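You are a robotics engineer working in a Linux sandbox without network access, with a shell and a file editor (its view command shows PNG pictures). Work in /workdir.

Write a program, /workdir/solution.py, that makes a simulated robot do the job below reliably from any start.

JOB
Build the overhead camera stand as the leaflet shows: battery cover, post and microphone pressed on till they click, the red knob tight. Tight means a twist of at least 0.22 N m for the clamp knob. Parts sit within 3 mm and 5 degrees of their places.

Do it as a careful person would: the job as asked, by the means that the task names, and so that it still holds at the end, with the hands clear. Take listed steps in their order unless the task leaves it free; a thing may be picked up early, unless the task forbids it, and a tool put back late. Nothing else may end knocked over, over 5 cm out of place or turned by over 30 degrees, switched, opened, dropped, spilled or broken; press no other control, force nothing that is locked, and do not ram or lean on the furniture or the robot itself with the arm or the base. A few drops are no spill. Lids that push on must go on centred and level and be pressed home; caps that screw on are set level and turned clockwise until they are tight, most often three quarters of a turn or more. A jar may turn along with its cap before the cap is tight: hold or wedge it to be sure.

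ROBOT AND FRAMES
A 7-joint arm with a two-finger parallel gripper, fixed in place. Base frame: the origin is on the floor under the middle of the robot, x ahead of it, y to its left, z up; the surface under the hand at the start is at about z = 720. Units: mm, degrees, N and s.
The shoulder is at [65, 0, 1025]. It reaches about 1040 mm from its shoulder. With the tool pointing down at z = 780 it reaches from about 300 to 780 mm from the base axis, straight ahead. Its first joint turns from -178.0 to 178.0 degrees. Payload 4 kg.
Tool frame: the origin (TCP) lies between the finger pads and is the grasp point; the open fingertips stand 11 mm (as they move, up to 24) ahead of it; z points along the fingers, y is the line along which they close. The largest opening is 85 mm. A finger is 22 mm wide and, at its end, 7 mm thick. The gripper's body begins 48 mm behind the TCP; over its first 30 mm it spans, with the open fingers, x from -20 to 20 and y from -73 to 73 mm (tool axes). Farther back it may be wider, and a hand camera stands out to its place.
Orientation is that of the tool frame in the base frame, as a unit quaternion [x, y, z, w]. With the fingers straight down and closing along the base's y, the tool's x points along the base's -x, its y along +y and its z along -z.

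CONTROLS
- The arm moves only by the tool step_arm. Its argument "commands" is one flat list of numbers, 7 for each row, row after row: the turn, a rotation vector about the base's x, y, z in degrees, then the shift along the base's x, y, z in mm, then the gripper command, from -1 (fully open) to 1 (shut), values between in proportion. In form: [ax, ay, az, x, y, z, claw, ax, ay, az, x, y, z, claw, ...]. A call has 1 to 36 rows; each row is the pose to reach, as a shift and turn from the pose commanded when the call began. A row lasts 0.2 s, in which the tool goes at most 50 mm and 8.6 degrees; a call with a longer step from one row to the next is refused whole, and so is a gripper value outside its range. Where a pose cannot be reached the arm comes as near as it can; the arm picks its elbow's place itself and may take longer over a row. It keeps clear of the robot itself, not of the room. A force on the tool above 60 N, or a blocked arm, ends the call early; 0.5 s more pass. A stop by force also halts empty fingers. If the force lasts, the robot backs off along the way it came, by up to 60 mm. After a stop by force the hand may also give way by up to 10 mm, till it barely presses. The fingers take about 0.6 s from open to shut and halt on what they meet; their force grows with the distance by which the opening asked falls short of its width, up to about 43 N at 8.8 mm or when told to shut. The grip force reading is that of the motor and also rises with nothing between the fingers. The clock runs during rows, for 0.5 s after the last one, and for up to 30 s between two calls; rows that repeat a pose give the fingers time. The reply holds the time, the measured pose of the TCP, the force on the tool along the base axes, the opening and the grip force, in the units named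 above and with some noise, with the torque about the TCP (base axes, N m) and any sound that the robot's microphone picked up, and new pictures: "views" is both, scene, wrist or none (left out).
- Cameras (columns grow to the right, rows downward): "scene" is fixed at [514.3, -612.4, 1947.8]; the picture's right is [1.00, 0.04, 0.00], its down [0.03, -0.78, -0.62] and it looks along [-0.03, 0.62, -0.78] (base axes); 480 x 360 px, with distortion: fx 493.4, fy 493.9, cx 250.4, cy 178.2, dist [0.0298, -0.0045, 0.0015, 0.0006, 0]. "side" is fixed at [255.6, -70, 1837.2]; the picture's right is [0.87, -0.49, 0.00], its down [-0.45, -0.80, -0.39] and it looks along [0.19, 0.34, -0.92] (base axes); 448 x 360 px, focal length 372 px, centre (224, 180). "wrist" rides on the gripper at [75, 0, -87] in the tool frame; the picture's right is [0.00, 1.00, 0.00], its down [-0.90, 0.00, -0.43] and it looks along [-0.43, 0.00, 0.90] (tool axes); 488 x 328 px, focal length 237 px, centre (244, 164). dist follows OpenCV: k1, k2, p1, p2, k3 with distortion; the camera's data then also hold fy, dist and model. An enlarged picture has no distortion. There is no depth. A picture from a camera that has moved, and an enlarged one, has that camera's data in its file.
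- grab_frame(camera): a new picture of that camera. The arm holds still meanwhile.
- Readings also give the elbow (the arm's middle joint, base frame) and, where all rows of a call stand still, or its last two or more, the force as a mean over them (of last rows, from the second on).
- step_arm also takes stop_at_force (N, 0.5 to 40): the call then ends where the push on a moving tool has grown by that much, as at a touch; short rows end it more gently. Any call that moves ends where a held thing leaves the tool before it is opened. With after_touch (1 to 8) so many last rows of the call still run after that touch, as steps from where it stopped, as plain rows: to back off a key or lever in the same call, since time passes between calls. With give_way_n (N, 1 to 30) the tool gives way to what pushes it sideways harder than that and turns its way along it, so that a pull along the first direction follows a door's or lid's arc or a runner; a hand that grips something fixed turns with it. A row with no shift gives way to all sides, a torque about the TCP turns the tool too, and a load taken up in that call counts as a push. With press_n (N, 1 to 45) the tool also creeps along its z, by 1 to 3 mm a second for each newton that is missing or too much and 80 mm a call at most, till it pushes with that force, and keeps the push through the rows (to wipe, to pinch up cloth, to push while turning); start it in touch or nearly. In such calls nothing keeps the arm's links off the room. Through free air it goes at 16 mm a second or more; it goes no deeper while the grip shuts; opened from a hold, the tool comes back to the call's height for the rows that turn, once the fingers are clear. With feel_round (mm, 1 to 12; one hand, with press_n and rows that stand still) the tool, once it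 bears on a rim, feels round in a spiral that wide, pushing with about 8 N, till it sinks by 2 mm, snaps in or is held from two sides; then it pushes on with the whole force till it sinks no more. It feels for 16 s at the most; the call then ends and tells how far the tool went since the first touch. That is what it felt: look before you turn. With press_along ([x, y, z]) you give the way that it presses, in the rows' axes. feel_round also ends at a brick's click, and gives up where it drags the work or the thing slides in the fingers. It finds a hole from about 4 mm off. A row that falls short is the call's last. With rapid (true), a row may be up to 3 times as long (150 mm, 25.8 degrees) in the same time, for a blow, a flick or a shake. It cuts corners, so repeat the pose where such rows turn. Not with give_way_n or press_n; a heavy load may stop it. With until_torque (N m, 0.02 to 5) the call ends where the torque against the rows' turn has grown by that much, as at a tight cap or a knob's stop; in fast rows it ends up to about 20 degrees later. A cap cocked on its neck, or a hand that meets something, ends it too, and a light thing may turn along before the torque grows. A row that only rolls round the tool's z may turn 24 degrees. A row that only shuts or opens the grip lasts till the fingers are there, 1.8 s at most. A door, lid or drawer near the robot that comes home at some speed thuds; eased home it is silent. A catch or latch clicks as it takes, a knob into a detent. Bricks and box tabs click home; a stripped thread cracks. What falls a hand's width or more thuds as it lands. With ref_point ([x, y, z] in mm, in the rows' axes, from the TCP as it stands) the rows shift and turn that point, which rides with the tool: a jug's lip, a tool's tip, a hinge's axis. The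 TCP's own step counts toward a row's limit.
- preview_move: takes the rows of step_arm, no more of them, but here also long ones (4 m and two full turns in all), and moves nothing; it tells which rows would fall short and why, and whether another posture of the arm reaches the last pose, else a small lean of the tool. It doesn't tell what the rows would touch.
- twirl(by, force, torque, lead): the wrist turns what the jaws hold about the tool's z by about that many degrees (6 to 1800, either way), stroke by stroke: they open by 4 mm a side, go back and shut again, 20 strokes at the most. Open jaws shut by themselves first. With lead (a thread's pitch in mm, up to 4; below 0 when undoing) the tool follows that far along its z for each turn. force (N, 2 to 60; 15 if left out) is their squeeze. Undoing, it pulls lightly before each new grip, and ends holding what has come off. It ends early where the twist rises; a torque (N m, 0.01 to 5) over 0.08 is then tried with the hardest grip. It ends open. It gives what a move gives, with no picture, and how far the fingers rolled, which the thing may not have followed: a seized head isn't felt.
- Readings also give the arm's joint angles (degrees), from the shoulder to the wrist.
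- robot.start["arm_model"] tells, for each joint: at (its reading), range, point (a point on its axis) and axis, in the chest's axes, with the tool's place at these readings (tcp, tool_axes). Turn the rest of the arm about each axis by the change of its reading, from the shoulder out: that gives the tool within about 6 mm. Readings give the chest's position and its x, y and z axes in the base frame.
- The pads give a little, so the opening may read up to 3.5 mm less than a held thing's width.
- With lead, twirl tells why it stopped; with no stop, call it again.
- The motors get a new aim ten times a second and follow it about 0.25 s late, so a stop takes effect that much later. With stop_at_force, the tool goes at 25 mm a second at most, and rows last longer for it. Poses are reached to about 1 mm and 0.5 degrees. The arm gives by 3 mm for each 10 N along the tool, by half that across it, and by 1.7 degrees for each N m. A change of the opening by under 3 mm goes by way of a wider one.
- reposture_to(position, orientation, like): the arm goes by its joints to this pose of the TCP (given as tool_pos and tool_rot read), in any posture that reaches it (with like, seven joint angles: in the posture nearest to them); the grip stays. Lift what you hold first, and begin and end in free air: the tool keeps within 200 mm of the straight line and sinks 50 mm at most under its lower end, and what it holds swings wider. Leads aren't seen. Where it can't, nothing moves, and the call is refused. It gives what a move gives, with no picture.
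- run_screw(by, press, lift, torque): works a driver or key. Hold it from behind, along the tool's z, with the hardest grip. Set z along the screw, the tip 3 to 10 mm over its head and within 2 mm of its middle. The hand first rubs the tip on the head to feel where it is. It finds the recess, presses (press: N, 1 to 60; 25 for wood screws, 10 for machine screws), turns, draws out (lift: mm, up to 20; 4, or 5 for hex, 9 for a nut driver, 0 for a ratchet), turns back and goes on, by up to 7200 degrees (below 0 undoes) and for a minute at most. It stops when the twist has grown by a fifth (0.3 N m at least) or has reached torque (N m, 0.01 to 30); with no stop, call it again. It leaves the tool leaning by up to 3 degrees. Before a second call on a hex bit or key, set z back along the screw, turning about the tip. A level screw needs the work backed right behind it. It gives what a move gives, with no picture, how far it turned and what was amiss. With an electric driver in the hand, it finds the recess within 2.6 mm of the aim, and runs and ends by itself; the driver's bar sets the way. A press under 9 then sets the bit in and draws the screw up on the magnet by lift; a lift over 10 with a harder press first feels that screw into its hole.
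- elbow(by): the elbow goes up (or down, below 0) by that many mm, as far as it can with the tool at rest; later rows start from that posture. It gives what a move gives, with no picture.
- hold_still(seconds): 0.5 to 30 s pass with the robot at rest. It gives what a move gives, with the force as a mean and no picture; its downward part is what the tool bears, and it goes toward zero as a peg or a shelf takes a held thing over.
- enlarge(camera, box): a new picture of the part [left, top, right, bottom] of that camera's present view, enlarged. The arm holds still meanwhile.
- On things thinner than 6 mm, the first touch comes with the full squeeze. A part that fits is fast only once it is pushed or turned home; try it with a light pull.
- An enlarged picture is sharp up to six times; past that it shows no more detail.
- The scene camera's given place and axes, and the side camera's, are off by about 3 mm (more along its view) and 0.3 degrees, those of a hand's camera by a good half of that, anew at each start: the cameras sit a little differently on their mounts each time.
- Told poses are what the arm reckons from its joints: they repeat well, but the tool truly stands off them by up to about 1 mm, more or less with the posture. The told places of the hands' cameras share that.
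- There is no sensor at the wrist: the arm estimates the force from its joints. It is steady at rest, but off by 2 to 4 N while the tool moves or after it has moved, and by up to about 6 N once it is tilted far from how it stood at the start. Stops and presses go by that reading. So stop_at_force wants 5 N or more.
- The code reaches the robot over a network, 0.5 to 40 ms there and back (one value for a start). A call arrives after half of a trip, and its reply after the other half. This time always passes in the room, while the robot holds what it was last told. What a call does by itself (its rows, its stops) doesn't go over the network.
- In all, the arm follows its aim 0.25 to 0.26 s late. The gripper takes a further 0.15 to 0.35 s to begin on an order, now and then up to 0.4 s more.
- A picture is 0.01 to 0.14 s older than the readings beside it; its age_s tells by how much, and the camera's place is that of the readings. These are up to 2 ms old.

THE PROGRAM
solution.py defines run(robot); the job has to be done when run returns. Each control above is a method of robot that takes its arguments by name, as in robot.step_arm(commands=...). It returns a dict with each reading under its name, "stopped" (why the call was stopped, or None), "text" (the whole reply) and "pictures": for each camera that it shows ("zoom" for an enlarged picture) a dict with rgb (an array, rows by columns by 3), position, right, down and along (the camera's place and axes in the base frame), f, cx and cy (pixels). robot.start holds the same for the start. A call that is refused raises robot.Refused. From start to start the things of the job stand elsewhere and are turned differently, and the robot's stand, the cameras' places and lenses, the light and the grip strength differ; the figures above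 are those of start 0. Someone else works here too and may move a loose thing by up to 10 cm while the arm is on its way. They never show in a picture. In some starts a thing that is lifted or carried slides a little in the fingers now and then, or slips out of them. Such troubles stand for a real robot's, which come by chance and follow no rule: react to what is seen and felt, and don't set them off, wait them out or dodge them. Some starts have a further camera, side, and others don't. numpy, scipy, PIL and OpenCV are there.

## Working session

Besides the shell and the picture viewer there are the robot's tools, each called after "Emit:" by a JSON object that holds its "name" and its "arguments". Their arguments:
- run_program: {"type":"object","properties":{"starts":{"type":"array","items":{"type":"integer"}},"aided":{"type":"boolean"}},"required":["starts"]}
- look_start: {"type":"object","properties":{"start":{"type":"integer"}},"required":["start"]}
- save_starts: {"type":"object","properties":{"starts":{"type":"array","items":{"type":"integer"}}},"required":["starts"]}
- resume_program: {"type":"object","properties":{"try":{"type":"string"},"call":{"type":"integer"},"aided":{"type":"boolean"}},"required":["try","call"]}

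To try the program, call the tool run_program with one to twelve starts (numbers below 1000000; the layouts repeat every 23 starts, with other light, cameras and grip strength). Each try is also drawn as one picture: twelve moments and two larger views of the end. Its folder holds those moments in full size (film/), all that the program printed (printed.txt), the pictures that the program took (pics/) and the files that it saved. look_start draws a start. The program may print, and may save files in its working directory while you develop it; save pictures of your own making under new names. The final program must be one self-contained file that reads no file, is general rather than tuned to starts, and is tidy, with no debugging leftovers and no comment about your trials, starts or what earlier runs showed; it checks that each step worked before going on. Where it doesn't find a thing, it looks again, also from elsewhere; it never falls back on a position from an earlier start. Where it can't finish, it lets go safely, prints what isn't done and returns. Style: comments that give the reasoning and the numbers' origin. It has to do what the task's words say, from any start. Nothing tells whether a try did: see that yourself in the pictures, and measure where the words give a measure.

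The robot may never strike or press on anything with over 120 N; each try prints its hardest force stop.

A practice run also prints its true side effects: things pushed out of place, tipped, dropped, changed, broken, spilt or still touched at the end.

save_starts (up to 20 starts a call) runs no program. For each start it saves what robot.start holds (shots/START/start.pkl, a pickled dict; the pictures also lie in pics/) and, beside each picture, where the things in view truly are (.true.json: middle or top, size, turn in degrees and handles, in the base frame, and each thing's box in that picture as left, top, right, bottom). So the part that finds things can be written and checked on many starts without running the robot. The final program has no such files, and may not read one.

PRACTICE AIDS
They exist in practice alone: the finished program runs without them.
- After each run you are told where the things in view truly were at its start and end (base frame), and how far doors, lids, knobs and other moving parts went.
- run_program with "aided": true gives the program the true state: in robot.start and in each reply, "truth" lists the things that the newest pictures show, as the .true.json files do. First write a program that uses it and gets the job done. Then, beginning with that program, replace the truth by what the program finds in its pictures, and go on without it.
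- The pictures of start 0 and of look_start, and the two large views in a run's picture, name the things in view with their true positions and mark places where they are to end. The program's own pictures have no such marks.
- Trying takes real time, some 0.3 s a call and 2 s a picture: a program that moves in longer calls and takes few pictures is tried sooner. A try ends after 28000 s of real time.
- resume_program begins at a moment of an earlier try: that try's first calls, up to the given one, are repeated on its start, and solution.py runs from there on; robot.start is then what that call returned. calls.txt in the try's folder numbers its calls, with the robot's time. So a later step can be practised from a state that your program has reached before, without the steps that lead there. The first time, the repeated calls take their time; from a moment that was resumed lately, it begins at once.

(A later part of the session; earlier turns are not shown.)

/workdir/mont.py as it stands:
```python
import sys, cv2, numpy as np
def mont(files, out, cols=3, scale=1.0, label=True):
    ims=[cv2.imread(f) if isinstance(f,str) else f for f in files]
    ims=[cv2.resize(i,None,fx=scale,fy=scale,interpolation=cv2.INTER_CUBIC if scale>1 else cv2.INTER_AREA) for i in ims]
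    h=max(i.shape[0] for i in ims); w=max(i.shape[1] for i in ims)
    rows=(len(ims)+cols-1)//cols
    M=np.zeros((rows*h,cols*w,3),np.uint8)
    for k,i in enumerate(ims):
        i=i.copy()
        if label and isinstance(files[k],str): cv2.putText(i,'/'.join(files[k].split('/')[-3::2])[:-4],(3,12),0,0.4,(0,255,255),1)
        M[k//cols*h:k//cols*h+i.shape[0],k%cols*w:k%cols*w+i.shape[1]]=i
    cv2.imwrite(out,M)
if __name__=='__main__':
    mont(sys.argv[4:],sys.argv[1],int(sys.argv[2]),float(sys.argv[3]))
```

Emit:
{"name": "run_program", "arguments": {"starts": [0,1,2,3,4,5,6,7], "aided": true}}

```text
start 0: the program ran to its end; ended at 74 s after 86 calls; force stops 0; side effects: none; picture: runs/005_start0/film.png
truly, at the start (base frame, mm): green battery middle [263.0, 501.0, 757.0], turned -74.0 degrees; green battery middle [262.0, 309.0, 757.0], turned 146.0 degrees; spacer sleeve middle [117.0, 318.0, 766.0], turned -135.0 degrees; camera boom middle [262.0, 216.0, 751.0], turned 132.0 degrees; wide washer middle [523.0, 56.0, 741.0], turned -45.0 degrees; brass counterweight middle [747.0, -64.0, 731.0], turned -22.0 degrees; spot lamp middle [843.0, 57.0, 739.0], turned 82.0 degrees; small camera middle [701.0, 154.0, 754.0], turned 120.0 degrees; foam windscreen middle [716.0, 65.0, 752.0], turned 0.0 degrees; battery cover middle [221.0, 629.0, 754.0], turned 0.0 degrees; stand post middle [155.0, 482.0, 813.0], turned 6.0 degrees; clamp knob middle [613.0, -44.0, 745.0], turned 71.0 degrees; pencil microphone middle [240.0, 537.0, 769.0], turned -45.0 degrees; door lever middle [-342.0, 608.0, 1021.0], turned to -0.0 degrees (shut 0.0, open 40.0)
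truly, at the end (base frame, mm): green battery middle [263.0, 501.0, 757.0], turned -74.0 degrees; green battery middle [262.0, 309.0, 757.0], turned 146.0 degrees; spacer sleeve middle [117.0, 318.0, 766.0], turned -135.0 degrees; camera boom middle [262.0, 216.0, 751.0], turned 132.0 degrees; wide washer middle [523.0, 56.0, 741.0], turned -45.0 degrees; brass counterweight middle [747.0, -64.0, 731.0], turned -22.0 degrees; spot lamp middle [843.0, 57.0, 739.0], turned 82.0 degrees; small camera middle [701.0, 154.0, 754.0], turned 120.0 degrees; foam windscreen middle [716.0, 65.0, 752.0], turned 0.0 degrees; battery cover middle [221.0, 629.0, 754.0], turned 0.0 degrees; stand post middle [155.0, 482.0, 813.0], turned 6.0 degrees; clamp knob middle [613.0, -44.0, 745.0], turned 71.0 degrees; pencil microphone middle [240.0, 537.0, 769.0], turned -45.0 degrees; camera stand base middle [477.0, 279.0, 752.0], turned -45.0 degrees; camera parts board middle [438.0, 240.0, 740.0], turned -45.0 degrees; camera stand leaflet middle [682.0, 540.0, 853.0], turned -44.0 degrees
truly, parts that move: door lever turns from 0 (shut) to 40 (open) degrees: -0 at the start, -0 to -0 on the way, -0 at the end
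4] None 42.8 1.5
shot 29 green battery 0.6
go [180.6 226.1 960. ] err [ 1.1 -1.2  0.3] [ 0.03 -0.17 -0.02] [71.3, -7.7, 4.9, 131.9, 6.1, 46.6, -25.2] [0.8, 1.1, -1.2] None 44.9 2.3
shot 30 spacer sleeve 0.9
go [ 25.1 381.6 960. ] err [-0.6  0.6  0.1] [-0.34  0.04  0.29] [89.3, 13.1, -14.9, 110.2, 14.7, 53.1, -66.9] [1.8, -0.3, -0.2] None 47.0 2.0
shot 31 spacer sleeve 0.6
go [326.6 409.1 960. ] err [-0.5  0.3  0.8] [0.47 0.26 0.04] [52.5, 22.4, -7.6, 96.0, 6.2, 52.0, -17.8] [0.7, 0.2, -0.4] None 49.9 2.2
shot 32 green battery 1.0
go [171.1 564.6 960. ] err [ 1.9 -0.7 -0.7] [-0.22 -0.14 -0.18] [77.8, 34.6, -7.2, 75.7, 11.9, 62.7, -43.4] [-0.1, 0.0, -0.2] None 52.3 1.9
shot 33 green battery 0.6
go [303.6 445.1 960. ] err [-0.1 -0.5  0. ] [-0.01 -0.06 -0.16] [57.5, 25.1, -8.1, 92.0, 8.5, 54.0, -24.1] [0.3, 0.7, -0.9] None 53.9 1.5
shot 34 pencil microphone 0.7
go [148.1 600.6 960. ] err [-0.5  0.6  0.2] [-0.04 -0.09  0.35] [81.9, 39.1, -5.9, 67.2, 11.2, 66.7, -44.7] [0.8, -0.5, -0.8] None 55.7 2.1
shot 35 pencil microphone 1.0
go [ 218.6  390.1 1000. ] err [-0.5  1.6  0.1] [ 0.18  0.39 -0.12] [64.8, 12.3, -7.1, 102.4, 6.7, 56.5, -30.1] [0.7, -0.1, 0.1] None 58.2 2.2
shot 36 stand post 0.6
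go [  63.1  545.6 1000. ] err [ 0.8 -1.2  0.2] [ 0.02 -0.18  0.09] [87.6, 29.8, -10.3, 76.5, 14.0, 68.4, -55.7] [-0.7, 0.3, -1.1] None 60.6 1.9
shot 37 stand post 0.8
go [284.6 537.1 960. ] err [-0.6  0.6 -0.2] [-0.12  0.13  0.21] [64.9, 34.9, -7.9, 75.2, 10.0, 61.7, -29.9] [-0.5, 0.0, 0.1] None 62.4 1.8
shot 38 battery cover 0.9
go [129.1 692.6 960. ] err [ 0.4 -0.9 -0.4] [-0.17 -0.25 -0.18] [85.6, 54.4, -5.6, 37.0, 11.8, 81.8, -44.8] [0.4, 0.5, -0.7] None 64.1 1.8
shot 39 battery cover 0.7
go [465.6 295.1 885. ] err [-0.1  0.1  0.5] [ 0.05 -0.15 -0.28] [45.3, 35.0, 14.9, 89.6, -10.2, 56.5, -82.6] [-0.3, 1.3, -1.5] None 67.4 3.6
shot 40 base 1.4
shot 41 feature 0.4
shot 42 feature 0.4
shot 43 feature 0.5
go [457.7 273.6 885. ] err [-0.2  0.2  0.6] [0.  0.  0.4] [32.0, 32.9, -3.7, 92.9, 2.5, 54.3, -21.2] [0.9, 1.6, -1.1] None 69.7 2.6
shot 44 base 0.8
go [471.9 259.4 885. ] err [ 0.5  0.4 -0.5] [ 0.    0.   -0.44] [19.9, 35.1, -19.2, 91.6, 13.2, 55.6, 31.2] [0.9, 0.6, -1.3] None 72.0 2.5
shot 45 base 0.7
shot 46 feature 0.5
shot 47 feature 0.5
shot 48 feature 0.4
go [493.4 267.3 885. ] err [-0.   0.   0.2] [ 0.22 -0.07 -0.02] [9.8, 41.3, -37.2, 86.6, 27.0, 61.1, 91.8] [1.0, 0.8, -0.4] None 74.3 2.5
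shot 49 base 1.3
shot 50 feature 0.5
shot 51 feature 0.3
shot 52 feature 0.5

start 1: the program ran to its end; ended at 74 s after 86 calls; force stops 0; side effects: none; picture: runs/005_start1/film.png
truly, at the start (base frame, mm): green battery middle [135.0, 745.0, 733.0], turned -132.0 degrees; green battery middle [216.0, 284.0, 745.0], turned -168.0 degrees; spacer sleeve middle [129.0, 452.0, 778.0], turned 149.0 degrees; camera boom middle [287.0, 355.0, 751.0], turned 131.0 degrees; wide washer middle [452.0, 197.0, 741.0], turned -45.0 degrees; brass counterweight middle [679.0, 162.0, 743.0], turned -46.0 degrees; spot lamp middle [732.0, 212.0, 748.0], turned 54.0 degrees; small camera middle [518.0, 66.0, 754.0], turned 6.0 degrees; foam windscreen middle [679.0, 270.0, 752.0], turned -105.0 degrees; battery cover middle [177.0, 549.0, 760.0], turned 156.0 degrees; stand post middle [100.0, 605.0, 813.0], turned -168.0 degrees; clamp knob middle [611.0, 222.0, 745.0], turned 115.0 degrees; pencil microphone middle [169.0, 678.0, 769.0], turned -45.0 degrees
truly, at the end (base frame, mm): green battery middle [135.0, 745.0, 733.0], turned -132.0 degrees; green battery middle [216.0, 284.0, 745.0], turned -168.0 degrees; spacer sleeve middle [129.0, 452.0, 778.0], turned 149.0 degrees; camera boom middle [287.0, 355.0, 751.0], turned 131.0 degrees; wide washer middle [452.0, 197.0, 741.0], turned -45.0 degrees; brass counterweight middle [679.0, 162.0, 743.0], turned -46.0 degrees; spot lamp middle [732.0, 212.0, 748.0], turned 54.0 degrees; small camera middle [518.0, 66.0, 754.0], turned 6.0 degrees; foam windscreen middle [679.0, 270.0, 752.0], turned -105.0 degrees; battery cover middle [177.0, 549.0, 760.0], turned 156.0 degrees; stand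 post middle [100.0, 605.0, 813.0], turned -168.0 degrees; clamp knob middle [611.0, 222.0, 745.0], turned 115.0 degrees; pencil microphone middle [169.0, 678.0, 769.0], turned -45.0 degrees; camera stand base middle [406.0, 420.0, 752.0], turned -45.0 degrees; camera parts board middle [367.0, 381.0, 740.0], turned -45.0 degrees; camera stand leaflet middle [688.0, 522.0, 853.0], turned -47.0 degrees
truly, parts that move: door lever turns from 0 (shut) to 40 (open) degrees: -0 at the start, -0 to -0 on the way, -0 at the end
4, -0.3] None 43.7 2.0
shot 29 green battery 1.0
go [192.6 360.1 960. ] err [-1.9  0.1  0.1] [-0.31 -0.17 -0.44] [76.3, 10.2, 2.7, 113.4, 6.2, 48.0, -32.8] [-0.4, 0.8, 0.2] None 45.4 1.6
shot 30 spacer sleeve 0.6
go [ 37.1 515.6 960. ] err [ 1.7 -0.4 -0.4] [ 0.16 -0.01  0.47] [95.4, 27.7, -2.2, 87.4, 10.4, 59.0, -56.8] [-0.4, 0.4, 1.0] None 47.9 2.4
shot 31 spacer sleeve 0.6
go [240.6 457.1 960. ] err [-1.7  0.7 -0.7] [-0.09  0.39  0.12] [71.2, 23.2, 0.2, 94.6, 4.9, 53.5, -28.5] [-0.5, 0.6, 0.9] None 50.3 2.5
shot 32 battery cover 1.0
go [ 85.1 612.6 960. ] err [ 1.8 -0.   1.5] [ 0.07  0.11 -0.4 ] [90.9, 40.0, -0.1, 64.9, 7.8, 68.3, -48.8] [-0.6, 0.4, -0.4] None 52.8 2.5
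shot 33 battery cover 0.7
go [ 163.6  513.1 1000. ] err [-1.  -1.5 -0.4] [ 0.1  -0.4   0.23] [81.8, 25.3, -0.7, 83.5, 7.6, 63.3, -40.2] [-1.4, 1.8, 0.4] None 54.1 1.4
shot 34 stand post 0.6
go [   8.1  668.6 1000. ] err [0.3 0.8 0. ] [-0.29 -0.06  0.18] [97.7, 50.7, -0.7, 36.9, 8.5, 86.8, -53.0] [-0.4, 0.8, 1.3] None 56.0 1.9
shot 35 stand post 1.0
go [232.6 586.1 960. ] err [ 0.3 -0.5  0.3] [ 0.33  0.33 -0.12] [75.4, 38.5, -0.8, 68.0, 5.9, 64.9, -33.2] [-1.8, 1.4, 1.1] None 57.9 2.1
shot 36 pencil microphone 0.6
go [ 76.4 698.2 960. ] err [ 0.   0.7 -0.1] [-0.31 -0.18 -0.3 ] [92.0, 56.0, 0.7, 33.1, 6.9, 84.4, -47.3] [0.1, 0.6, 1.5] None 59.4 1.6
shot 37 pencil microphone 0.6
go [198.6 653.1 960. ] err [-1.3  0.8 -0.9] [ 0.23 -0.09  0.11] [80.5, 47.7, -0.7, 50.4, 6.6, 73.6, -37.2] [-0.8, 0.4, -0.1] None 61.5 2.1
shot 38 green battery 1.0
go [ 46.1 695.5 960. ] err [ 1.9 -0.6  2. ] [-0.13 -0.12  0.08] [94.4, 55.1, 0.4, 34.7, 7.3, 83.9, -49.5] [-0.5, 1.2, 0.6] None 63.5 2.0
shot 39 green battery 0.7
go [394.6 436.1 885. ] err [-0.3  0.1 -1. ] [ 0.21  0.15 -0.03] [63.5, 41.3, 20.2, 78.8, -15.3, 62.6, -95.8] [-1.3, -0.3, 0.7] None 66.7 2.6
shot 40 base 1.2
shot 41 feature 0.4
shot 42 feature 0.5
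shot 43 feature 0.4
go [386.7 414.6 885. ] err [-1.1 -0.1 -1.2] [ 0.1   0.13 -0.07] [52.8, 37.9, 2.0, 83.5, -1.6, 58.7, -35.5] [-0.7, -0.2, 0.8] None 69.8 2.9
shot 44 base 0.7
go [400.9 400.4 885. ] err [ 0.3 -0.3  1.1] [ 0.14 -0.18  0.05] [41.4, 38.5, -13.8, 83.4, 10.1, 59.1, 17.7] [-0.2, 0.7, 0.6] None 71.9 1.9
shot 45 base 1.0
shot 46 feature 0.4
shot 47 feature 0.4
shot 48 feature 0.4
go [422.4 408.3 885. ] err [ 0.4  0.1 -0.8] [ 0.    0.   -0.17] [31.4, 44.3, -31.4, 78.1, 23.8, 64.1, 79.0] [-0.2, -1.1, 0.8] None 74.2 2.4
shot 49 base 0.9
shot 50 feature 0.5
shot 51 feature 0.4
shot 52 feature 0.4

start 2: the program ran to its end; ended at 67 s after 86 calls; force stops 0; side effects: none; picture: runs/005_start2/film.png
truly, at the start (base frame, mm): green battery middle [698.0, 205.0, 745.0], turned -44.0 degrees; green battery middle [539.0, 398.0, 757.0], turned -34.0 degrees; spacer sleeve middle [412.0, 373.0, 778.0], turned -122.0 degrees; camera boom middle [464.0, 234.0, 751.0], turned 0.0 degrees; wide washer middle [459.0, -130.0, 741.0], turned -90.0 degrees; brass counterweight middle [622.0, -246.0, 743.0], turned -104.0 degrees; spot lamp middle [750.0, -307.0, 736.0], turned 145.0 degrees; small camera middle [650.0, -167.0, 754.0], turned 2.0 degrees; foam windscreen middle [544.0, -348.0, 740.0], turned 30.0 degrees; battery cover middle [538.0, 498.0, 741.0], turned 1.0 degrees; stand post middle [622.0, 551.0, 733.0], turned 96.0 degrees; clamp knob middle [401.0, -182.0, 745.0], turned -134.0 degrees; pencil microphone middle [599.0, 410.0, 769.0], turned -90.0 degrees
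truly, at the end (base frame, mm): green battery middle [698.0, 205.0, 745.0], turned -44.0 degrees; green battery middle [539.0, 398.0, 757.0], turned -34.0 degrees; spacer sleeve middle [412.0, 373.0, 778.0], turned -122.0 degrees; camera boom middle [464.0, 234.0, 751.0], turned 0.0 degrees; wide washer middle [459.0, -130.0, 741.0], turned -90.0 degrees; brass counterweight middle [622.0, -246.0, 743.0], turned -104.0 degrees; spot lamp middle [750.0, -307.0, 736.0], turned 145.0 degrees; small camera middle [650.0, -167.0, 754.0], turned 2.0 degrees; foam windscreen middle [544.0, -348.0, 740.0], turned 30.0 degrees; battery cover middle [538.0, 498.0, 741.0], turned 1.0 degrees; stand post middle [622.0, 551.0, 733.0], turned 96.0 degrees; clamp knob middle [401.0, -182.0, 745.0], turned -134.0 degrees; pencil microphone middle [599.0, 410.0, 769.0], turned -90.0 degrees; camera stand base middle [584.0, 60.0, 752.0], turned -90.0 degrees; camera parts board middle [529.0, 60.0, 740.0], turned -90.0 degrees; camera stand leaflet middle [842.0, 150.0, 853.0], turned -91.0 degrees
truly, parts that move: door lever turns from 0 (shut) to 40 (open) degrees: -0 at the start, -0 to -0 on the way, -0 at the end
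.9] [0.7, -1.0, -1.5] None 41.1 1.3
shot 29 camera boom 0.8
go [392. 263. 960.] err [ 0.  -0.1  0.5] [ 0.25  0.24 -0.21] [76.1, 18.5, 43.3, 106.8, -9.2, 51.7, -30.3] [-0.5, -0.5, 0.0] None 42.2 1.0
shot 30 spacer sleeve 0.6
go [392. 483. 960.] err [ 0.2  0.8 -1.2] [-0.57 -0.1  -0.05] [79.9, 41.5, 39.3, 69.9, -17.9, 70.0, -44.4] [-0.1, -2.6, -1.3] None 44.0 2.1
shot 31 spacer sleeve 0.6
go [519. 288. 960.] err [ 0.3 -1.3  0.7] [0.34 0.13 0.03] [58.2, 32.6, 38.3, 84.9, -18.0, 60.2, -18.2] [-0.2, -0.9, 0.3] None 46.0 1.5
shot 32 green battery 0.9
go [519. 508. 960.] err [0.4 0.1 0.1] [ 0.01  0.02 -0.11] [62.0, 54.8, 35.6, 40.3, -22.0, 83.0, -40.4] [0.3, -2.0, -0.9] None 47.7 1.3
shot 33 green battery 0.6
go [579. 300. 960.] err [-1.1  0.3  0.1] [ 0.22 -0.21  0.13] [51.6, 39.6, 36.1, 72.1, -20.0, 65.5, -17.0] [-0.2, -1.0, 0.0] None 49.5 1.3
shot 34 pencil microphone 0.6
go [553.8 494.5 960. ] err [ 0.6 -0.5 -1. ] [-0.22  0.02 -0.13] [57.3, 57.3, 35.3, 34.4, -22.8, 85.5, -38.4] [0.5, -1.8, -0.1] None 51.0 1.3
shot 35 pencil microphone 0.9
go [518. 388. 960.] err [-0.5  0.3  0.3] [0.   0.13 0.  ] [62.9, 41.1, 37.9, 69.8, -19.7, 68.1, -28.0] [0.2, -0.3, -0.5] None 52.4 1.0
shot 36 battery cover 0.6
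go [478.8 555.4 960. ] err [ 0.4 -0.  -0.1] [-0.11  0.02 -0.01] [65.3, 57.8, 35.0, 32.9, -21.7, 87.3, -47.0] [0.3, -0.5, 0.3] None 53.9 1.7
shot 37 battery cover 0.7
go [602. 441. 960.] err [0.  0.4 0.4] [0.22 0.13 0.13] [51.4, 56.2, 34.9, 36.5, -23.5, 83.9, -31.5] [-2.1, -1.8, -0.8] None 55.5 1.5
shot 38 stand post 0.7
go [499.8 535.2 960. ] err [-0.2 -0.   0.3] [ 0.11 -0.1   0.01] [63.5, 56.5, 35.0, 36.0, -21.7, 85.3, -44.0] [0.7, -0.9, -0.5] None 57.0 1.2
shot 39 stand post 0.9
go [587.5  79.7 885. ] err [ 0.5 -0.6 -0.2] [-0.29  0.35  0.02] [37.2, 47.5, 54.1, 82.7, -39.1, 70.2, -78.6] [0.3, -1.1, 0.5] None 60.1 2.5
shot 40 base 1.0
shot 41 feature 0.5
shot 42 feature 0.5
shot 43 feature 0.4
go [566.7  70.  885. ] err [-0.8  0.4  0.5] [ 0.09  0.33 -0.02] [29.7, 39.6, 37.1, 87.6, -25.9, 62.0, -16.4] [0.2, -1.2, -0.6] None 62.6 2.2
shot 44 base 1.1
go [566.7  50.  885. ] err [ 0.5 -0.6  0. ] [ 0.36 -0.02  0.13] [18.4, 36.6, 21.6, 87.9, -15.3, 58.3, 37.6] [0.2, -0.9, -1.5] None 64.7 2.4
shot 45 base 0.8
shot 46 feature 0.7
shot 47 feature 0.5
shot 48 feature 0.6
go [587.5  40.3 885. ] err [0.3 0.4 0.2] [ 0.01 -0.16 -0.02] [6.4, 37.9, 3.7, 83.1, -2.7, 59.0, 97.9] [-0.4, -0.2, 0.0] None 67.2 2.5
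shot 49 base 0.9
shot 50 feature 0.5
shot 51 feature 0.4
shot 52 feature 0.4

start 3: the program ran to its end; ended at 73 s after 86 calls; force stops 0; side effects: none; picture: runs/005_start3/film.png
truly, at the start (base frame, mm): green battery middle [322.0, 199.0, 757.0], turned -2.0 degrees; green battery middle [288.0, 566.0, 757.0], turned 98.0 degrees; spacer sleeve middle [329.0, 525.0, 778.0], turned -98.0 degrees; camera boom middle [170.0, 312.0, 751.0], turned 132.0 degrees; wide washer middle [523.0, 56.0, 741.0], turned -45.0 degrees; brass counterweight middle [795.0, 65.0, 743.0], turned 139.0 degrees; spot lamp middle [764.0, -18.0, 736.0], turned 82.0 degrees; small camera middle [351.0, 125.0, 754.0], turned 84.0 degrees; foam windscreen middle [544.0, -53.0, 752.0], turned 68.0 degrees; battery cover middle [107.0, 511.0, 754.0], turned 0.0 degrees; stand post middle [131.0, 624.0, 733.0], turned 135.0 degrees; clamp knob middle [697.0, -81.0, 736.0], turned 109.0 degrees; pencil microphone middle [240.0, 537.0, 769.0], turned -45.0 degrees; camera parts board middle [438.0, 240.0, 740.0], turned -45.0 degrees; camera stand base middle [477.0, 279.0, 752.0], turned -45.0 degrees
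truly, at the end (base frame, mm): green battery middle [322.0, 199.0, 757.0], turned -2.0 degrees; green battery middle [288.0, 566.0, 757.0], turned 98.0 degrees; spacer sleeve middle [329.0, 525.0, 778.0], turned -98.0 degrees; camera boom middle [170.0, 312.0, 751.0], turned 132.0 degrees; wide washer middle [523.0, 56.0, 741.0], turned -45.0 degrees; brass counterweight middle [795.0, 65.0, 743.0], turned 139.0 degrees; spot lamp middle [764.0, -18.0, 736.0], turned 82.0 degrees; small camera middle [351.0, 125.0, 754.0], turned 84.0 degrees; foam windscreen middle [544.0, -53.0, 752.0], turned 68.0 degrees; battery cover middle [107.0, 511.0, 754.0], turned 0.0 degrees; stand post middle [131.0, 624.0, 733.0], turned 135.0 degrees; clamp knob middle [697.0, -81.0, 736.0], turned 109.0 degrees; pencil microphone middle [240.0, 537.0, 769.0], turned -45.0 degrees; camera stand base middle [477.0, 279.0, 752.0], turned -45.0 degrees; camera parts board middle [438.0, 240.0, 740.0], turned -45.0 degrees; camera stand leaflet middle [637.0, 559.0, 853.0], turned -37.0 degrees
] None 42.9 1.2
shot 29 camera boom 2.3
go [392.6 433.1 960. ] err [-0.5 -0.2  0.2] [0.31 0.31 0.14] [42.1, 30.4, -17.1, 84.4, 11.9, 56.9, -17.0] [-0.2, 1.3, -0.5] None 46.0 2.4
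shot 30 spacer sleeve 0.7
go [237.1 588.6 960. ] err [-0.5 -0.2  0.2] [0.1  0.23 0.12] [68.3, 40.1, -14.7, 66.4, 16.1, 66.7, -39.2] [0.6, 0.1, -0.9] None 47.9 1.3
shot 31 spacer sleeve 1.1
go [351.6 474.1 960. ] err [ 0.9 -0.2 -0.1] [-0.06  0.05 -0.05] [50.0, 31.9, -15.9, 81.6, 13.4, 58.5, -24.1] [-0.2, 1.6, 0.6] None 49.6 1.2
shot 32 green battery 0.6
go [196.1 629.6 960. ] err [ 0.6  0.4 -0.6] [-0.09 -0.46 -0.19] [75.0, 44.9, -13.2, 57.2, 17.0, 71.4, -43.4] [1.5, 1.2, -0.2] None 51.3 1.6
shot 33 green battery 0.7
go [303.6 445.1 960. ] err [-0.   0.1  1.1] [-0.12 -0.11 -0.02] [52.5, 25.8, -15.5, 91.6, 12.7, 54.7, -27.7] [-2.1, 0.2, -1.2] None 53.8 2.5
shot 34 pencil microphone 1.2
go [148.1 600.6 960. ] err [ 0.2 -0.5 -1.6] [-0.16 -0.01 -0.02] [77.8, 39.7, -13.8, 67.3, 16.9, 67.3, -48.7] [-0.2, 1.4, -0.1] None 55.6 1.5
shot 35 pencil microphone 0.6
go [170.6 419.1 960. ] err [-0.2  0.1  1.5] [0.3  0.06 0.01] [66.5, 17.2, -15.9, 104.6, 13.4, 51.2, -44.2] [0.3, 0.4, -0.7] None 57.3 1.4
shot 36 battery cover 0.6
go [ 15.1 574.6 960. ] err [-0.1  0.6 -1.1] [ 0.14 -0.13 -0.01] [90.3, 36.9, -15.2, 72.9, 19.1, 66.8, -64.1] [0.3, 1.3, 0.1] None 59.0 1.5
shot 37 battery cover 1.0
go [194.6 532.1 960. ] err [-0.4 -1.1  0.6] [-0.09  0.39  0.12] [68.8, 31.6, -15.9, 81.9, 16.0, 60.4, -44.0] [-0.1, 2.1, 0.0] None 60.6 1.6
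shot 38 stand post 0.7
go [ 39.1 687.6 960. ] err [0.1 0.7 0.1] [-0.07 -0.2  -0.18] [91.5, 54.4, -12.6, 37.6, 18.6, 83.0, -54.8] [-0.1, -0.1, 0.4] None 62.4 1.9
shot 39 stand post 0.8
go [465.6 295.1 885. ] err [ 0.7 -0.3  0.1] [ 0.26 -0.    0.23] [40.1, 34.8, 7.0, 89.2, -5.1, 56.1, -86.2] [-0.8, 0.2, -0.5] None 65.9 4.0
shot 40 base 1.2
shot 41 feature 0.5
shot 42 feature 0.5
shot 43 feature 0.5
go [457.7 273.6 885. ] err [-0.   0.  -0.2] [-0.21 -0.14  0.17] [27.5, 33.5, -10.9, 92.8, 7.6, 54.4, -25.8] [-0.5, 1.6, -0.3] None 68.3 2.6
shot 44 base 0.8
go [471.9 259.4 885. ] err [-0.8  0.7  0. ] [ 0.27  0.21 -0.11] [15.3, 36.3, -26.5, 91.5, 18.0, 56.6, 27.4] [0.2, 1.0, -0.3] None 70.5 2.3
shot 45 base 0.7
shot 46 feature 0.6
shot 47 feature 0.5
shot 48 feature 0.4
go [493.4 267.3 885. ] err [ 0.7 -0.4 -0.3] [-0.03 -0.11 -0.02] [6.3, 43.9, -44.6, 86.2, 33.0, 63.6, 87.1] [-0.5, -0.9, -0.9] None 73.0 2.7
shot 49 base 1.3
shot 50 feature 0.5
shot 51 feature 0.4
shot 52 feature 0.4

start 4: the program ran to its end; ended at 74 s after 86 calls; force stops 0; side effects: none; picture: runs/005_start4/film.png
truly, at the start (base frame, mm): green battery middle [136.0, 491.0, 745.0], turned -40.0 degrees; green battery middle [421.0, 432.0, 757.0], turned 124.0 degrees; spacer sleeve middle [355.0, 349.0, 778.0], turned -149.0 degrees; camera boom middle [431.0, 128.0, 751.0], turned 129.0 degrees; wide washer middle [558.0, 21.0, 741.0], turned -45.0 degrees; brass counterweight middle [624.0, -105.0, 743.0], turned 68.0 degrees; spot lamp middle [627.0, 33.0, 748.0], turned 56.0 degrees; small camera middle [738.0, -10.0, 754.0], turned -36.0 degrees; foam windscreen middle [766.0, 122.0, 752.0], turned 22.0 degrees; battery cover middle [322.0, 448.0, 760.0], turned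 154.0 degrees; stand post middle [275.0, 240.0, 813.0], turned -58.0 degrees; clamp knob middle [786.0, -78.0, 733.0], turned -82.0 degrees; pencil microphone middle [275.0, 501.0, 769.0], turned -45.0 degrees; camera parts board middle [473.0, 204.0, 740.0], turned -45.0 degrees; camera stand base middle [512.0, 243.0, 752.0], turned -45.0 degrees
truly, at the end (base frame, mm): green battery middle [136.0, 491.0, 745.0], turned -40.0 degrees; green battery middle [421.0, 432.0, 757.0], turned 124.0 degrees; spacer sleeve middle [355.0, 349.0, 778.0], turned -149.0 degrees; camera boom middle [431.0, 128.0, 751.0], turned 129.0 degrees; wide washer middle [558.0, 21.0, 741.0], turned -45.0 degrees; brass counterweight middle [624.0, -105.0, 743.0], turned 68.0 degrees; spot lamp middle [627.0, 33.0, 748.0], turned 56.0 degrees; small camera middle [738.0, -10.0, 754.0], turned -36.0 degrees; foam windscreen middle [766.0, 122.0, 752.0], turned 22.0 degrees; battery cover middle [322.0, 448.0, 760.0], turned 154.0 degrees; stand post middle [275.0, 240.0, 813.0], turned -58.0 degrees; clamp knob middle [786.0, -78.0, 733.0], turned -82.0 degrees; pencil microphone middle [275.0, 501.0, 769.0], turned -45.0 degrees; camera stand base middle [512.0, 243.0, 752.0], turned -45.0 degrees; camera parts board middle [473.0, 204.0, 740.0], turned -45.0 degrees; camera stand leaflet middle [676.0, 477.0, 853.0], turned -48.0 degrees
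8, 0.3] None 40.4 1.3
shot 29 stand post 1.2
go [418.6 257.1 960. ] err [-0.8  0.6  0.3] [ 0.41  0.12 -0.13] [26.6, 16.9, -9.5, 104.7, 0.9, 48.7, 8.9] [0.3, 1.8, -0.3] None 43.1 2.3
shot 30 spacer sleeve 0.7
go [263.1 412.6 960. ] err [ 1.4 -1.2  0.4] [-0.09  0.16 -0.15] [56.1, 19.9, -13.0, 100.5, 10.5, 51.5, -29.1] [0.5, 2.0, 0.1] None 45.6 2.4
shot 31 spacer sleeve 1.1
go [484.6 340.1 960. ] err [-1.4  1.4 -0.3] [-0.25 -0.18  0.33] [31.0, 29.6, -11.4, 84.9, 6.0, 56.0, 2.1] [-0.2, 0.6, 0.0] None 48.2 2.6
shot 32 green battery 0.8
go [329.1 495.6 960. ] err [ 2.2 -0.6 -0.1] [ 0.28 -0.2   0.1 ] [56.4, 32.2, -10.5, 80.3, 10.5, 58.6, -24.6] [-0.9, 0.5, 0.1] None 50.7 2.6
shot 33 green battery 1.1
go [385.6 356.1 960. ] err [-1.4  0.7  0.1] [-0.02  0.32 -0.4 ] [39.5, 22.2, -11.6, 96.8, 6.4, 51.9, -8.8] [0.2, 0.3, 1.2] None 52.8 2.1
shot 34 battery cover 0.8
go [230.1 511.6 960. ] err [ 0.1 -0.6 -0.3] [-0.44 -0.23 -0.09] [67.2, 29.9, -11.5, 84.3, 13.4, 58.7, -38.2] [0.5, 0.4, -0.7] None 54.6 1.7
shot 35 battery cover 0.6
go [338.6 409.1 960. ] err [-0.2  0.3  0.5] [0.52 0.39 0.3 ] [47.6, 23.7, -12.6, 94.7, 8.6, 52.5, -18.1] [-0.9, 2.7, 1.0] None 55.9 1.5
shot 36 pencil microphone 1.0
go [183.1 564.6 960. ] err [ 0.1  0.2 -0.9] [-0.19 -0.27  0.07] [74.4, 35.3, -11.4, 75.0, 14.6, 63.2, -44.0] [-1.1, 0.2, 0.0] None 57.9 1.9
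shot 37 pencil microphone 0.6
go [199.6 399.1 960. ] err [ 0.2 -0.5  1.3] [ 0.07 -0.28  0.08] [63.9, 15.4, -12.9, 106.8, 11.5, 50.0, -37.8] [0.1, 1.4, 0.9] None 59.5 1.6
shot 38 green battery 0.6
go [ 44.1 554.6 960. ] err [ 0.7  0.2 -0.8] [-0.08  0.41 -0.14] [88.6, 33.4, -11.8, 78.4, 15.8, 63.6, -59.8] [-1.6, 0.5, -0.2] None 61.9 2.1
shot 39 green battery 1.0
go [500.6 260.1 885. ] err [-1.5 -0.1 -0.3] [-0.31 -0.1  -0.13] [39.0, 36.1, 13.4, 87.4, -8.9, 57.6, -78.3] [0.3, 2.7, 0.3] None 66.0 3.5
shot 40 base 0.9
shot 41 feature 0.5
shot 42 feature 0.5
shot 43 feature 0.5
go [492.7 238.6 885. ] err [ 0.5 -0.7  0. ] [-0.01  0.11 -0.18] [25.5, 34.4, -5.0, 90.3, 3.4, 55.6, -16.7] [-0.3, 1.3, -0.8] None 69.2 3.0
shot 44 base 1.1
go [506.9 224.4 885. ] err [0.3 0.2 0.6] [-0.02 -0.16  0.3 ] [13.9, 36.6, -20.7, 88.9, 14.7, 57.1, 36.5] [-0.2, 1.2, 1.0] None 71.4 2.0
shot 45 base 0.8
shot 46 feature 0.5
shot 47 feature 0.5
shot 48 feature 0.4
go [528.4 232.3 885. ] err [ 0.4  0.  -0.5] [ 0.03  0.11 -0.02] [4.9, 43.4, -38.1, 83.3, 28.2, 63.1, 96.8] [-0.8, 0.4, 0.0] None 73.8 2.2
shot 49 base 0.7
shot 50 feature 0.5
shot 51 feature 0.4
shot 52 feature 0.4

start 5: the program ran to its end; ended at 78 s after 86 calls; force stops 0; side effects: none; picture: runs/005_start5/film.png
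truly, at the start (base frame, mm): green battery middle [130.0, 464.0, 757.0], turned 19.0 degrees; green battery middle [42.0, 508.0, 757.0], turned 151.0 degrees; spacer sleeve middle [177.0, 593.0, 778.0], turned -131.0 degrees; camera boom middle [305.0, 315.0, 751.0], turned -45.0 degrees; wide washer middle [452.0, 197.0, 741.0], turned -45.0 degrees; brass counterweight middle [479.0, 69.0, 743.0], turned 105.0 degrees; spot lamp middle [595.0, 115.0, 748.0], turned 179.0 degrees; small camera middle [590.0, 255.0, 754.0], turned -168.0 degrees; foam windscreen middle [736.0, 144.0, 736.0], turned -131.0 degrees; battery cover middle [337.0, 661.0, 755.0], turned 87.0 degrees; stand post middle [88.0, 719.0, 801.0], turned 124.0 degrees; clamp knob middle [699.0, 285.0, 733.0], turned 29.0 degrees; pencil microphone middle [169.0, 678.0, 769.0], turned -45.0 degrees
truly, at the end (base frame, mm): green battery middle [130.0, 464.0, 757.0], turned 19.0 degrees; green battery middle [42.0, 508.0, 757.0], turned 151.0 degrees; spacer sleeve middle [177.0, 593.0, 778.0], turned -131.0 degrees; camera boom middle [305.0, 315.0, 751.0], turned -45.0 degrees; wide washer middle [452.0, 197.0, 741.0], turned -45.0 degrees; brass counterweight middle [479.0, 69.0, 743.0], turned 105.0 degrees; spot lamp middle [595.0, 115.0, 748.0], turned 179.0 degrees; small camera middle [590.0, 255.0, 754.0], turned -168.0 degrees; foam windscreen middle [736.0, 144.0, 736.0], turned -131.0 degrees; battery cover middle [337.0, 661.0, 755.0], turned 87.0 degrees; stand post middle [88.0, 719.0, 801.0], turned 124.0 degrees; clamp knob middle [699.0, 285.0, 733.0], turned 29.0 degrees; pencil microphone middle [169.0, 678.0, 769.0], turned -45.0 degrees; camera stand base middle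 [406.0, 420.0, 752.0], turned -45.0 degrees; camera parts board middle [367.0, 381.0, 740.0], turned -45.0 degrees; camera stand leaflet middle [601.0, 693.0, 853.0], turned -42.0 degrees
truly, parts that move: door lever turns from 0 (shut) to 40 (open) degrees: -0 at the start, -0 to -0 on the way, -0 at the end
 1.4
shot 29 battery cover 2.2
go [193.6 372.1 960. ] err [ 0.6  0.5 -0.4] [-0.04  0.29  0.01] [79.7, 11.6, 7.3, 111.7, 4.0, 48.0, -30.1] [-0.8, 0.0, -0.6] None 46.9 2.9
shot 30 green battery 1.0
go [ 38.1 527.6 960. ] err [ 0.9 -0.9  0.5] [ 0.08 -0.27 -0.17] [95.6, 29.2, -2.1, 84.8, 10.6, 60.3, -57.2] [-0.4, -0.7, 0.1] None 49.4 1.9
shot 31 green battery 0.7
go [240.6 501.1 960. ] err [-0.1  0.1 -1.2] [-0.09  0.41 -0.03] [71.0, 28.4, -2.5, 86.2, 6.7, 56.8, -31.4] [0.3, -0.1, -0.9] None 51.4 1.3
shot 32 spacer sleeve 0.7
go [ 85.1 656.6 960. ] err [-0.6 -0.6  0.7] [-0.07 -0.22 -0.03] [90.6, 47.0, -1.7, 51.5, 9.1, 74.8, -48.5] [0.8, -1.2, 0.0] None 53.1 1.5
shot 33 spacer sleeve 1.1
go [105.6 416.1 960. ] err [-0.3  1.4 -0.1] [ 0.13 -0.13  0.1 ] [82.6, 15.7, -7.8, 106.3, 11.8, 51.5, -51.7] [0.8, -0.9, -0.2] None 56.3 3.3
shot 34 green battery 0.7
go [-49.9 571.6 960. ] err [ 0.6 -0.4  0.6] [ 0.23 -0.09  0.11] [100.7, 37.4, -8.7, 70.6, 15.4, 68.2, -67.6] [0.7, -0.1, -0.4] None 58.8 1.9
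shot 35 green battery 0.9
go [232.6 586.1 960. ] err [ 0.3 -0.6 -0.3] [0.1  0.23 0.12] [71.1, 39.1, -9.3, 67.6, 12.2, 65.6, -37.1] [-0.2, -0.6, -0.5] None 61.0 2.0
shot 36 pencil microphone 0.7
go [ 76.4 698.2 960. ] err [-0.5 -0.3 -0.4] [-0.28 -0.05  0.08] [90.0, 55.9, -7.0, 33.8, 13.4, 84.2, -49.2] [0.5, -1.2, -1.9] None 62.7 1.6
shot 37 pencil microphone 0.7
go [ 151.6  627.1 1000. ] err [-1.1  1.  -0.7] [-0.07 -0.22 -0.03] [81.4, 42.2, -8.2, 54.3, 12.8, 76.7, -44.3] [1.2, -1.4, -1.3] None 64.6 1.8
shot 38 stand post 1.0
go [   5.7  673.1 1000. ] err [ 1.6 -0.1  1.2] [ 0.04 -0.16 -0.17] [96.2, 51.5, -6.8, 35.5, 13.6, 87.5, -55.3] [0.4, -0.3, -0.2] None 66.7 2.2
shot 39 stand post 0.8
go [394.6 436.1 885. ] err [-1.7  0.5 -0.7] [ 0.05 -0.15  0.23] [59.5, 40.5, 12.3, 78.8, -9.0, 61.5, -100.6] [0.4, -1.0, 0.0] None 70.6 4.3
shot 40 base 1.5
shot 41 feature 0.5
shot 42 feature 0.5
shot 43 feature 0.5
go [386.7 414.6 885. ] err [ 0.4 -0.5  0.5] [-0.11 -0.01 -0.18] [48.3, 38.1, -5.5, 83.0, 4.1, 59.1, -40.0] [0.5, 0.3, 0.0] None 73.1 2.5
shot 44 base 0.9
go [400.9 400.4 885. ] err [-0.5 -0.  -0.4] [-0.21  0.27 -0.21] [37.3, 39.9, -21.0, 82.7, 15.3, 60.5, 13.4] [-0.5, 0.5, 0.0] None 75.3 2.3
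shot 45 base 0.8
shot 46 feature 0.6
shot 47 feature 0.6
shot 48 feature 0.5
go [422.4 408.3 885. ] err [ 0.1  0.2 -0.2] [-0.07  0.14  0.31] [28.2, 46.1, -38.1, 77.8, 29.0, 66.0, 75.8] [-0.4, -0.9, -0.6] None 77.8 2.4
shot 49 base 1.2
shot 50 feature 0.5
shot 51 feature 0.4
shot 52 feature 0.4

start 6: the program ran to its end; ended at 76 s after 86 calls; force stops 0; side effects: none; picture: runs/005_start6/film.png
truly, at the start (base frame, mm): green battery middle [115.0, 422.0, 757.0], turned 177.0 degrees; green battery middle [385.0, 574.0, 757.0], turned -115.0 degrees; spacer sleeve middle [53.0, 587.0, 736.0], turned 56.0 degrees; camera boom middle [316.0, 227.0, 751.0], turned -48.0 degrees; wide washer middle [523.0, 127.0, 741.0], turned -45.0 degrees; brass counterweight middle [700.0, 256.0, 743.0], turned 57.0 degrees; spot lamp middle [727.0, 106.0, 748.0], turned 42.0 degrees; small camera middle [675.0, -56.0, 742.0], turned -44.0 degrees; foam windscreen middle [428.0, 84.0, 740.0], turned -39.0 degrees; battery cover middle [320.0, 677.0, 755.0], turned -128.0 degrees; stand post middle [339.0, 301.0, 813.0], turned -157.0 degrees; clamp knob middle [645.0, 119.0, 745.0], turned 95.0 degrees; pencil microphone middle [240.0, 607.0, 769.0], turned -45.0 degrees; camera parts board middle [438.0, 311.0, 740.0], turned -45.0 degrees; camera stand base middle [477.0, 349.0, 752.0], turned -45.0 degrees
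truly, at the end (base frame, mm): green battery middle [115.0, 422.0, 757.0], turned 177.0 degrees; green battery middle [385.0, 574.0, 757.0], turned -115.0 degrees; spacer sleeve middle [53.0, 587.0, 736.0], turned 56.0 degrees; camera boom middle [316.0, 227.0, 751.0], turned -48.0 degrees; wide washer middle [523.0, 127.0, 741.0], turned -45.0 degrees; brass counterweight middle [700.0, 256.0, 743.0], turned 57.0 degrees; spot lamp middle [727.0, 106.0, 748.0], turned 42.0 degrees; small camera middle [675.0, -56.0, 742.0], turned -44.0 degrees; foam windscreen middle [428.0, 84.0, 740.0], turned -39.0 degrees; battery cover middle [320.0, 677.0, 755.0], turned -128.0 degrees; stand post middle [339.0, 301.0, 813.0], turned -157.0 degrees; clamp knob middle [645.0, 119.0, 745.0], turned 95.0 degrees; pencil microphone middle [240.0, 607.0, 769.0], turned -45.0 degrees; camera stand base middle [477.0, 349.0, 752.0], turned -45.0 degrees; camera parts board middle [438.0, 311.0, 740.0], turned -45.0 degrees; camera stand leaflet middle [733.0, 508.0, 853.0], turned -58.0 degrees
truly, parts that move: door lever turns from 0 (shut) to 40 (open) degrees: -0 at the start, -0 to -0 on the way, -0 at the end
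39.9 1.5
shot 29 stand post 0.7
go [448.6 482.1 960. ] err [-0.9  0.6 -0.1] [-0.11  0.14  0.1 ] [59.8, 39.2, 16.0, 67.5, -10.5, 64.8, 0.6] [-0.8, -3.1, -2.6] None 42.4 2.2
shot 30 green battery 0.7
go [293.1 637.6 960. ] err [-0.3  0.2  0. ] [-0.38 -0.08 -0.08] [78.6, 49.7, 18.2, 47.2, -10.1, 75.6, -20.9] [0.1, -1.1, -2.7] None 44.4 1.9
shot 31 green battery 0.7
go [178.6 330.1 960. ] err [ 1.1  0.8 -0.4] [-0.13 -0.12  0.08] [81.0, 6.0, 7.4, 118.7, 5.7, 46.7, -32.3] [-0.8, 0.5, -0.6] None 47.9 3.4
shot 32 green battery 1.1
go [ 23.1 485.6 960. ] err [ 0.5 -1.2  1. ] [ 0.36 -0.04 -0.09] [95.8, 24.2, -5.0, 93.0, 12.3, 57.4, -61.6] [1.4, 0.3, -2.1] None 50.9 3.1
shot 33 green battery 0.8
go [383.6 585.1 960. ] err [-1.4  0.6 -0.4] [-0.    0.18  0.11] [60.5, 47.0, -4.8, 51.9, 6.9, 71.8, -20.0] [-0.4, -2.4, -2.0] None 54.2 3.3
shot 34 battery cover 1.0
go [217.  690.3 960. ] err [ 1.  -0.4 -0.5] [-0.    0.18  0.11] [78.6, 56.0, -3.0, 33.3, 8.1, 82.6, -35.5] [-0.6, -1.7, -0.8] None 56.5 2.1
shot 35 battery cover 0.7
go [303.6 515.1 960. ] err [-0.6 -0.6  0.3] [ 0.09 -0.02 -0.  ] [63.6, 32.6, -4.9, 78.9, 7.5, 59.3, -25.8] [-0.3, 0.4, -1.4] None 58.1 1.6
shot 36 pencil microphone 0.6
go [148.1 670.6 960. ] err [ 1.   1.  -0.8] [-0.39 -0.34 -0.2 ] [84.3, 50.5, -3.2, 44.8, 9.7, 77.6, -42.8] [1.5, -1.5, -2.2] None 59.8 1.7
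shot 37 pencil microphone 1.1
go [116.6 495.1 960. ] err [-0.4  0.6 -0.3] [ 0.05  0.09 -0.15] [84.4, 25.1, -4.6, 91.8, 10.6, 56.3, -48.9] [0.6, -0.9, -0.5] None 62.1 2.0
shot 38 spacer sleeve 0.6
go [-38.9 650.6 960. ] err [-0.2 -0.7  0.8] [-0.11 -0.1  -0.17] [101.0, 48.8, -4.1, 48.1, 11.9, 78.3, -60.6] [-1.4, -1.4, -0.3] None 63.9 1.7
shot 39 spacer sleeve 0.6
go [465.6 366.1 885. ] err [-0.8  0.5 -0.3] [ 0.1  -0.31  0.23] [52.2, 40.4, 17.8, 79.8, -12.9, 61.5, -87.0] [0.0, -0.3, -3.1] None 68.2 3.4
shot 40 base 1.3
shot 41 feature 0.4
shot 42 feature 0.4
shot 43 feature 0.4
go [457.7 344.6 885. ] err [0.2 0.7 1. ] [0.   0.   0.17] [40.5, 37.7, -0.5, 83.3, 0.3, 58.9, -25.9] [-0.7, 1.8, -1.9] None 70.6 2.5
shot 44 base 0.7
go [471.9 330.4 885. ] err [-0.1 -0.9 -0.8] [ 0.04  0.32 -0.11] [28.9, 39.3, -16.2, 82.7, 11.5, 59.7, 27.4] [-2.0, -0.2, 0.6] None 72.8 1.9
shot 45 base 0.7
shot 46 feature 0.5
shot 47 feature 0.5
shot 48 feature 0.4
go [493.4 338.3 885. ] err [ 0.4 -0.6  0. ] [ 0.29 -0.21 -0.02] [19.9, 45.0, -33.5, 77.4, 25.5, 64.8, 88.5] [-1.0, 0.4, -1.8] None 76.0 3.0
shot 49 base 1.3
shot 50 feature 0.5
shot 51 feature 0.5
shot 52 feature 0.4

start 7: the program ran to its end; ended at 72 s after 86 calls; force stops 0; side effects: none; picture: runs/005_start7/film.png
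truly, at the start (base frame, mm): green battery middle [177.0, 327.0, 745.0], turned -98.0 degrees; green battery middle [120.0, 387.0, 745.0], turned 116.0 degrees; spacer sleeve middle [203.0, 554.0, 778.0], turned 116.0 degrees; camera boom middle [341.0, 280.0, 751.0], turned -45.0 degrees; wide washer middle [487.0, 162.0, 741.0], turned -45.0 degrees; brass counterweight middle [358.0, 150.0, 731.0], turned -149.0 degrees; spot lamp middle [750.0, 114.0, 736.0], turned 60.0 degrees; small camera middle [485.0, 72.0, 754.0], turned 64.0 degrees; foam windscreen middle [711.0, 228.0, 752.0], turned 27.0 degrees; battery cover middle [62.0, 497.0, 760.0], turned 137.0 degrees; stand post middle [53.0, 610.0, 801.0], turned -136.0 degrees; clamp knob middle [646.0, 280.0, 745.0], turned -19.0 degrees; pencil microphone middle [204.0, 643.0, 769.0], turned -45.0 degrees; camera parts board middle [402.0, 346.0, 740.0], turned -45.0 degrees; camera stand base middle [441.0, 385.0, 752.0], turned -45.0 degrees
truly, at the end (base frame, mm): green battery middle [177.0, 327.0, 745.0], turned -98.0 degrees; green battery middle [120.0, 387.0, 745.0], turned 116.0 degrees; spacer sleeve middle [203.0, 554.0, 778.0], turned 116.0 degrees; camera boom middle [341.0, 280.0, 751.0], turned -45.0 degrees; wide washer middle [487.0, 162.0, 741.0], turned -45.0 degrees; brass counterweight middle [358.0, 150.0, 731.0], turned -149.0 degrees; spot lamp middle [750.0, 114.0, 736.0], turned 60.0 degrees; small camera middle [485.0, 72.0, 754.0], turned 64.0 degrees; foam windscreen middle [711.0, 228.0, 752.0], turned 27.0 degrees; battery cover middle [62.0, 497.0, 760.0], turned 137.0 degrees; stand post middle [53.0, 610.0, 801.0], turned -136.0 degrees; clamp knob middle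 [646.0, 280.0, 745.0], turned -19.0 degrees; pencil microphone middle [204.0, 643.0, 769.0], turned -45.0 degrees; camera stand base middle [441.0, 385.0, 752.0], turned -45.0 degrees; camera parts board middle [402.0, 346.0, 740.0], turned -45.0 degrees; camera stand leaflet middle [660.0, 562.0, 853.0], turned -61.0 degrees
truly, parts that move: door lever turns from 0 (shut) to 40 (open) degrees: -0 at the start, -0 to -0 on the way, -0 at the end
 40.4 1.6
shot 29 green battery 0.6
go [183.6 295.1 960. ] err [ 0.7 -1.2 -0.2] [0.26 0.17 0.02] [74.3, 1.5, 3.5, 123.7, 5.6, 45.7, -29.3] [-2.0, 1.2, -0.1] None 41.8 1.2
shot 30 green battery 1.0
go [ 28.1 450.6 960. ] err [-0.3  0.5 -0.3] [-0.28 -0.29 -0.19] [91.0, 21.2, -11.8, 98.5, 15.4, 56.6, -65.0] [0.6, -0.7, -0.8] None 43.5 1.6
shot 31 green battery 0.6
go [266.6 462.1 960. ] err [ 0.3 -0.1  0.1] [0.1  0.23 0.12] [61.3, 25.2, -9.6, 91.9, 9.7, 54.4, -29.7] [-0.7, 0.5, -1.0] None 45.5 1.9
shot 32 spacer sleeve 0.7
go [111.1 617.6 960. ] err [ 0.1 -0.2  0.3] [-0.13 -0.35 -0.19] [84.8, 41.3, -8.2, 63.2, 13.8, 69.3, -49.9] [0.1, 0.7, 0.0] None 47.3 1.8
shot 33 spacer sleeve 1.0
go [125.6 405.1 960. ] err [-0.3 -0.5  0.2] [ 0.26  0.18 -0.03] [76.9, 14.4, -10.5, 108.2, 11.8, 50.5, -48.9] [-0.9, 1.9, -1.7] None 49.1 1.8
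shot 34 battery cover 0.7
go [-29.9 560.6 960. ] err [ 0.6  0.3 -0.2] [0.04 0.31 0.38] [97.0, 35.7, -11.4, 74.2, 16.5, 66.5, -66.8] [0.2, 0.8, -0.8] None 51.6 2.4
shot 35 battery cover 0.8
go [267.6 551.1 960. ] err [-0.3 -0.1 -0.2] [-0.01 -0.07 -0.01] [65.2, 36.1, -11.5, 73.5, 13.0, 62.8, -34.1] [-1.1, 0.4, -0.7] None 53.8 2.2
shot 36 pencil microphone 1.0
go [111.6 699.6 960. ] err [ 0.1 -0.4 -0.4] [-0.13 -0.35 -0.19] [86.6, 56.2, -8.7, 33.4, 14.8, 84.0, -46.8] [0.3, -0.7, -0.4] None 55.5 1.8
shot 37 pencil microphone 0.7
go [ 116.6  518.1 1000. ] err [0.1 1.4 0.6] [-0.15  0.26 -0.05] [80.3, 26.5, -11.2, 82.0, 13.0, 65.4, -49.8] [-0.6, 0.0, -0.6] None 57.9 2.1
shot 38 stand post 0.6
go [ -37.9  666.9 1000. ] err [-0.4 -1.3  0.5] [-0.04  0.3  -0.04] [99.4, 51.7, -9.3, 35.2, 15.7, 88.3, -59.7] [-0.6, 0.7, -1.4] None 60.4 2.2
shot 39 stand post 1.1
go [429.6 401.1 885. ] err [ 1.1  0.3 -0.6] [-0.21 -0.15  0.23] [53.4, 40.3, 10.9, 79.1, -7.7, 61.5, -96.2] [-1.1, 0.2, -0.6] None 63.8 3.0
shot 40 base 0.8
shot 41 feature 0.6
shot 42 feature 0.5
shot 43 feature 0.4
go [421.7 379.6 885. ] err [-1.   0.3 -0.1] [-0.23 -0.03 -0.07] [42.2, 37.9, -7.0, 83.7, 5.2, 58.9, -35.6] [-0.7, 0.7, -1.3] None 66.3 2.0
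shot 44 base 1.1
go [435.9 365.4 885. ] err [ 0.1 -0.3  0.1] [-0.16  0.02  0.05] [31.0, 39.8, -22.5, 83.3, 16.5, 60.1, 18.1] [-0.9, -0.5, -0.8] None 68.5 2.1
shot 45 base 0.7
shot 46 feature 0.5
shot 47 feature 0.5
shot 48 feature 0.4
go [457.4 373.3 885. ] err [-0.  -0.1  0. ] [-0.01  0.36 -0.17] [22.3, 46.4, -39.4, 77.8, 29.8, 66.4, 80.1] [-0.6, -0.6, 0.5] None 71.7 3.0
shot 49 base 1.2
shot 50 feature 0.5
shot 51 feature 0.4
shot 52 feature 0.4
```

```bash
cd /workdir; ls runs; du -sh runs; df -h . | tail -1
```

```text
002_start0
003_start7
004_start7
005_start0
005_start1
005_start2
005_start3
005_start4
005_start5
005_start6
005_start7
383M	runs
/dev/vda        252G  1.8G   80G   3% /
```

```bash
cd /workdir
cat > t.py <<'E'
from meas import *
ims=[]
for s in (0,2,3,6):
    S=pickle.load(open(f'runs/005_start{s}/shots.pkl','rb'))
    T=[c for c in S if c['tag']=='tile']
    ims+=[T[i]['rgb'][...,::-1] for i in (0,2,7)]
mont(ims,'tmp/a.png',3,1)
E
python3 t.py
```

```text
(no output)
```

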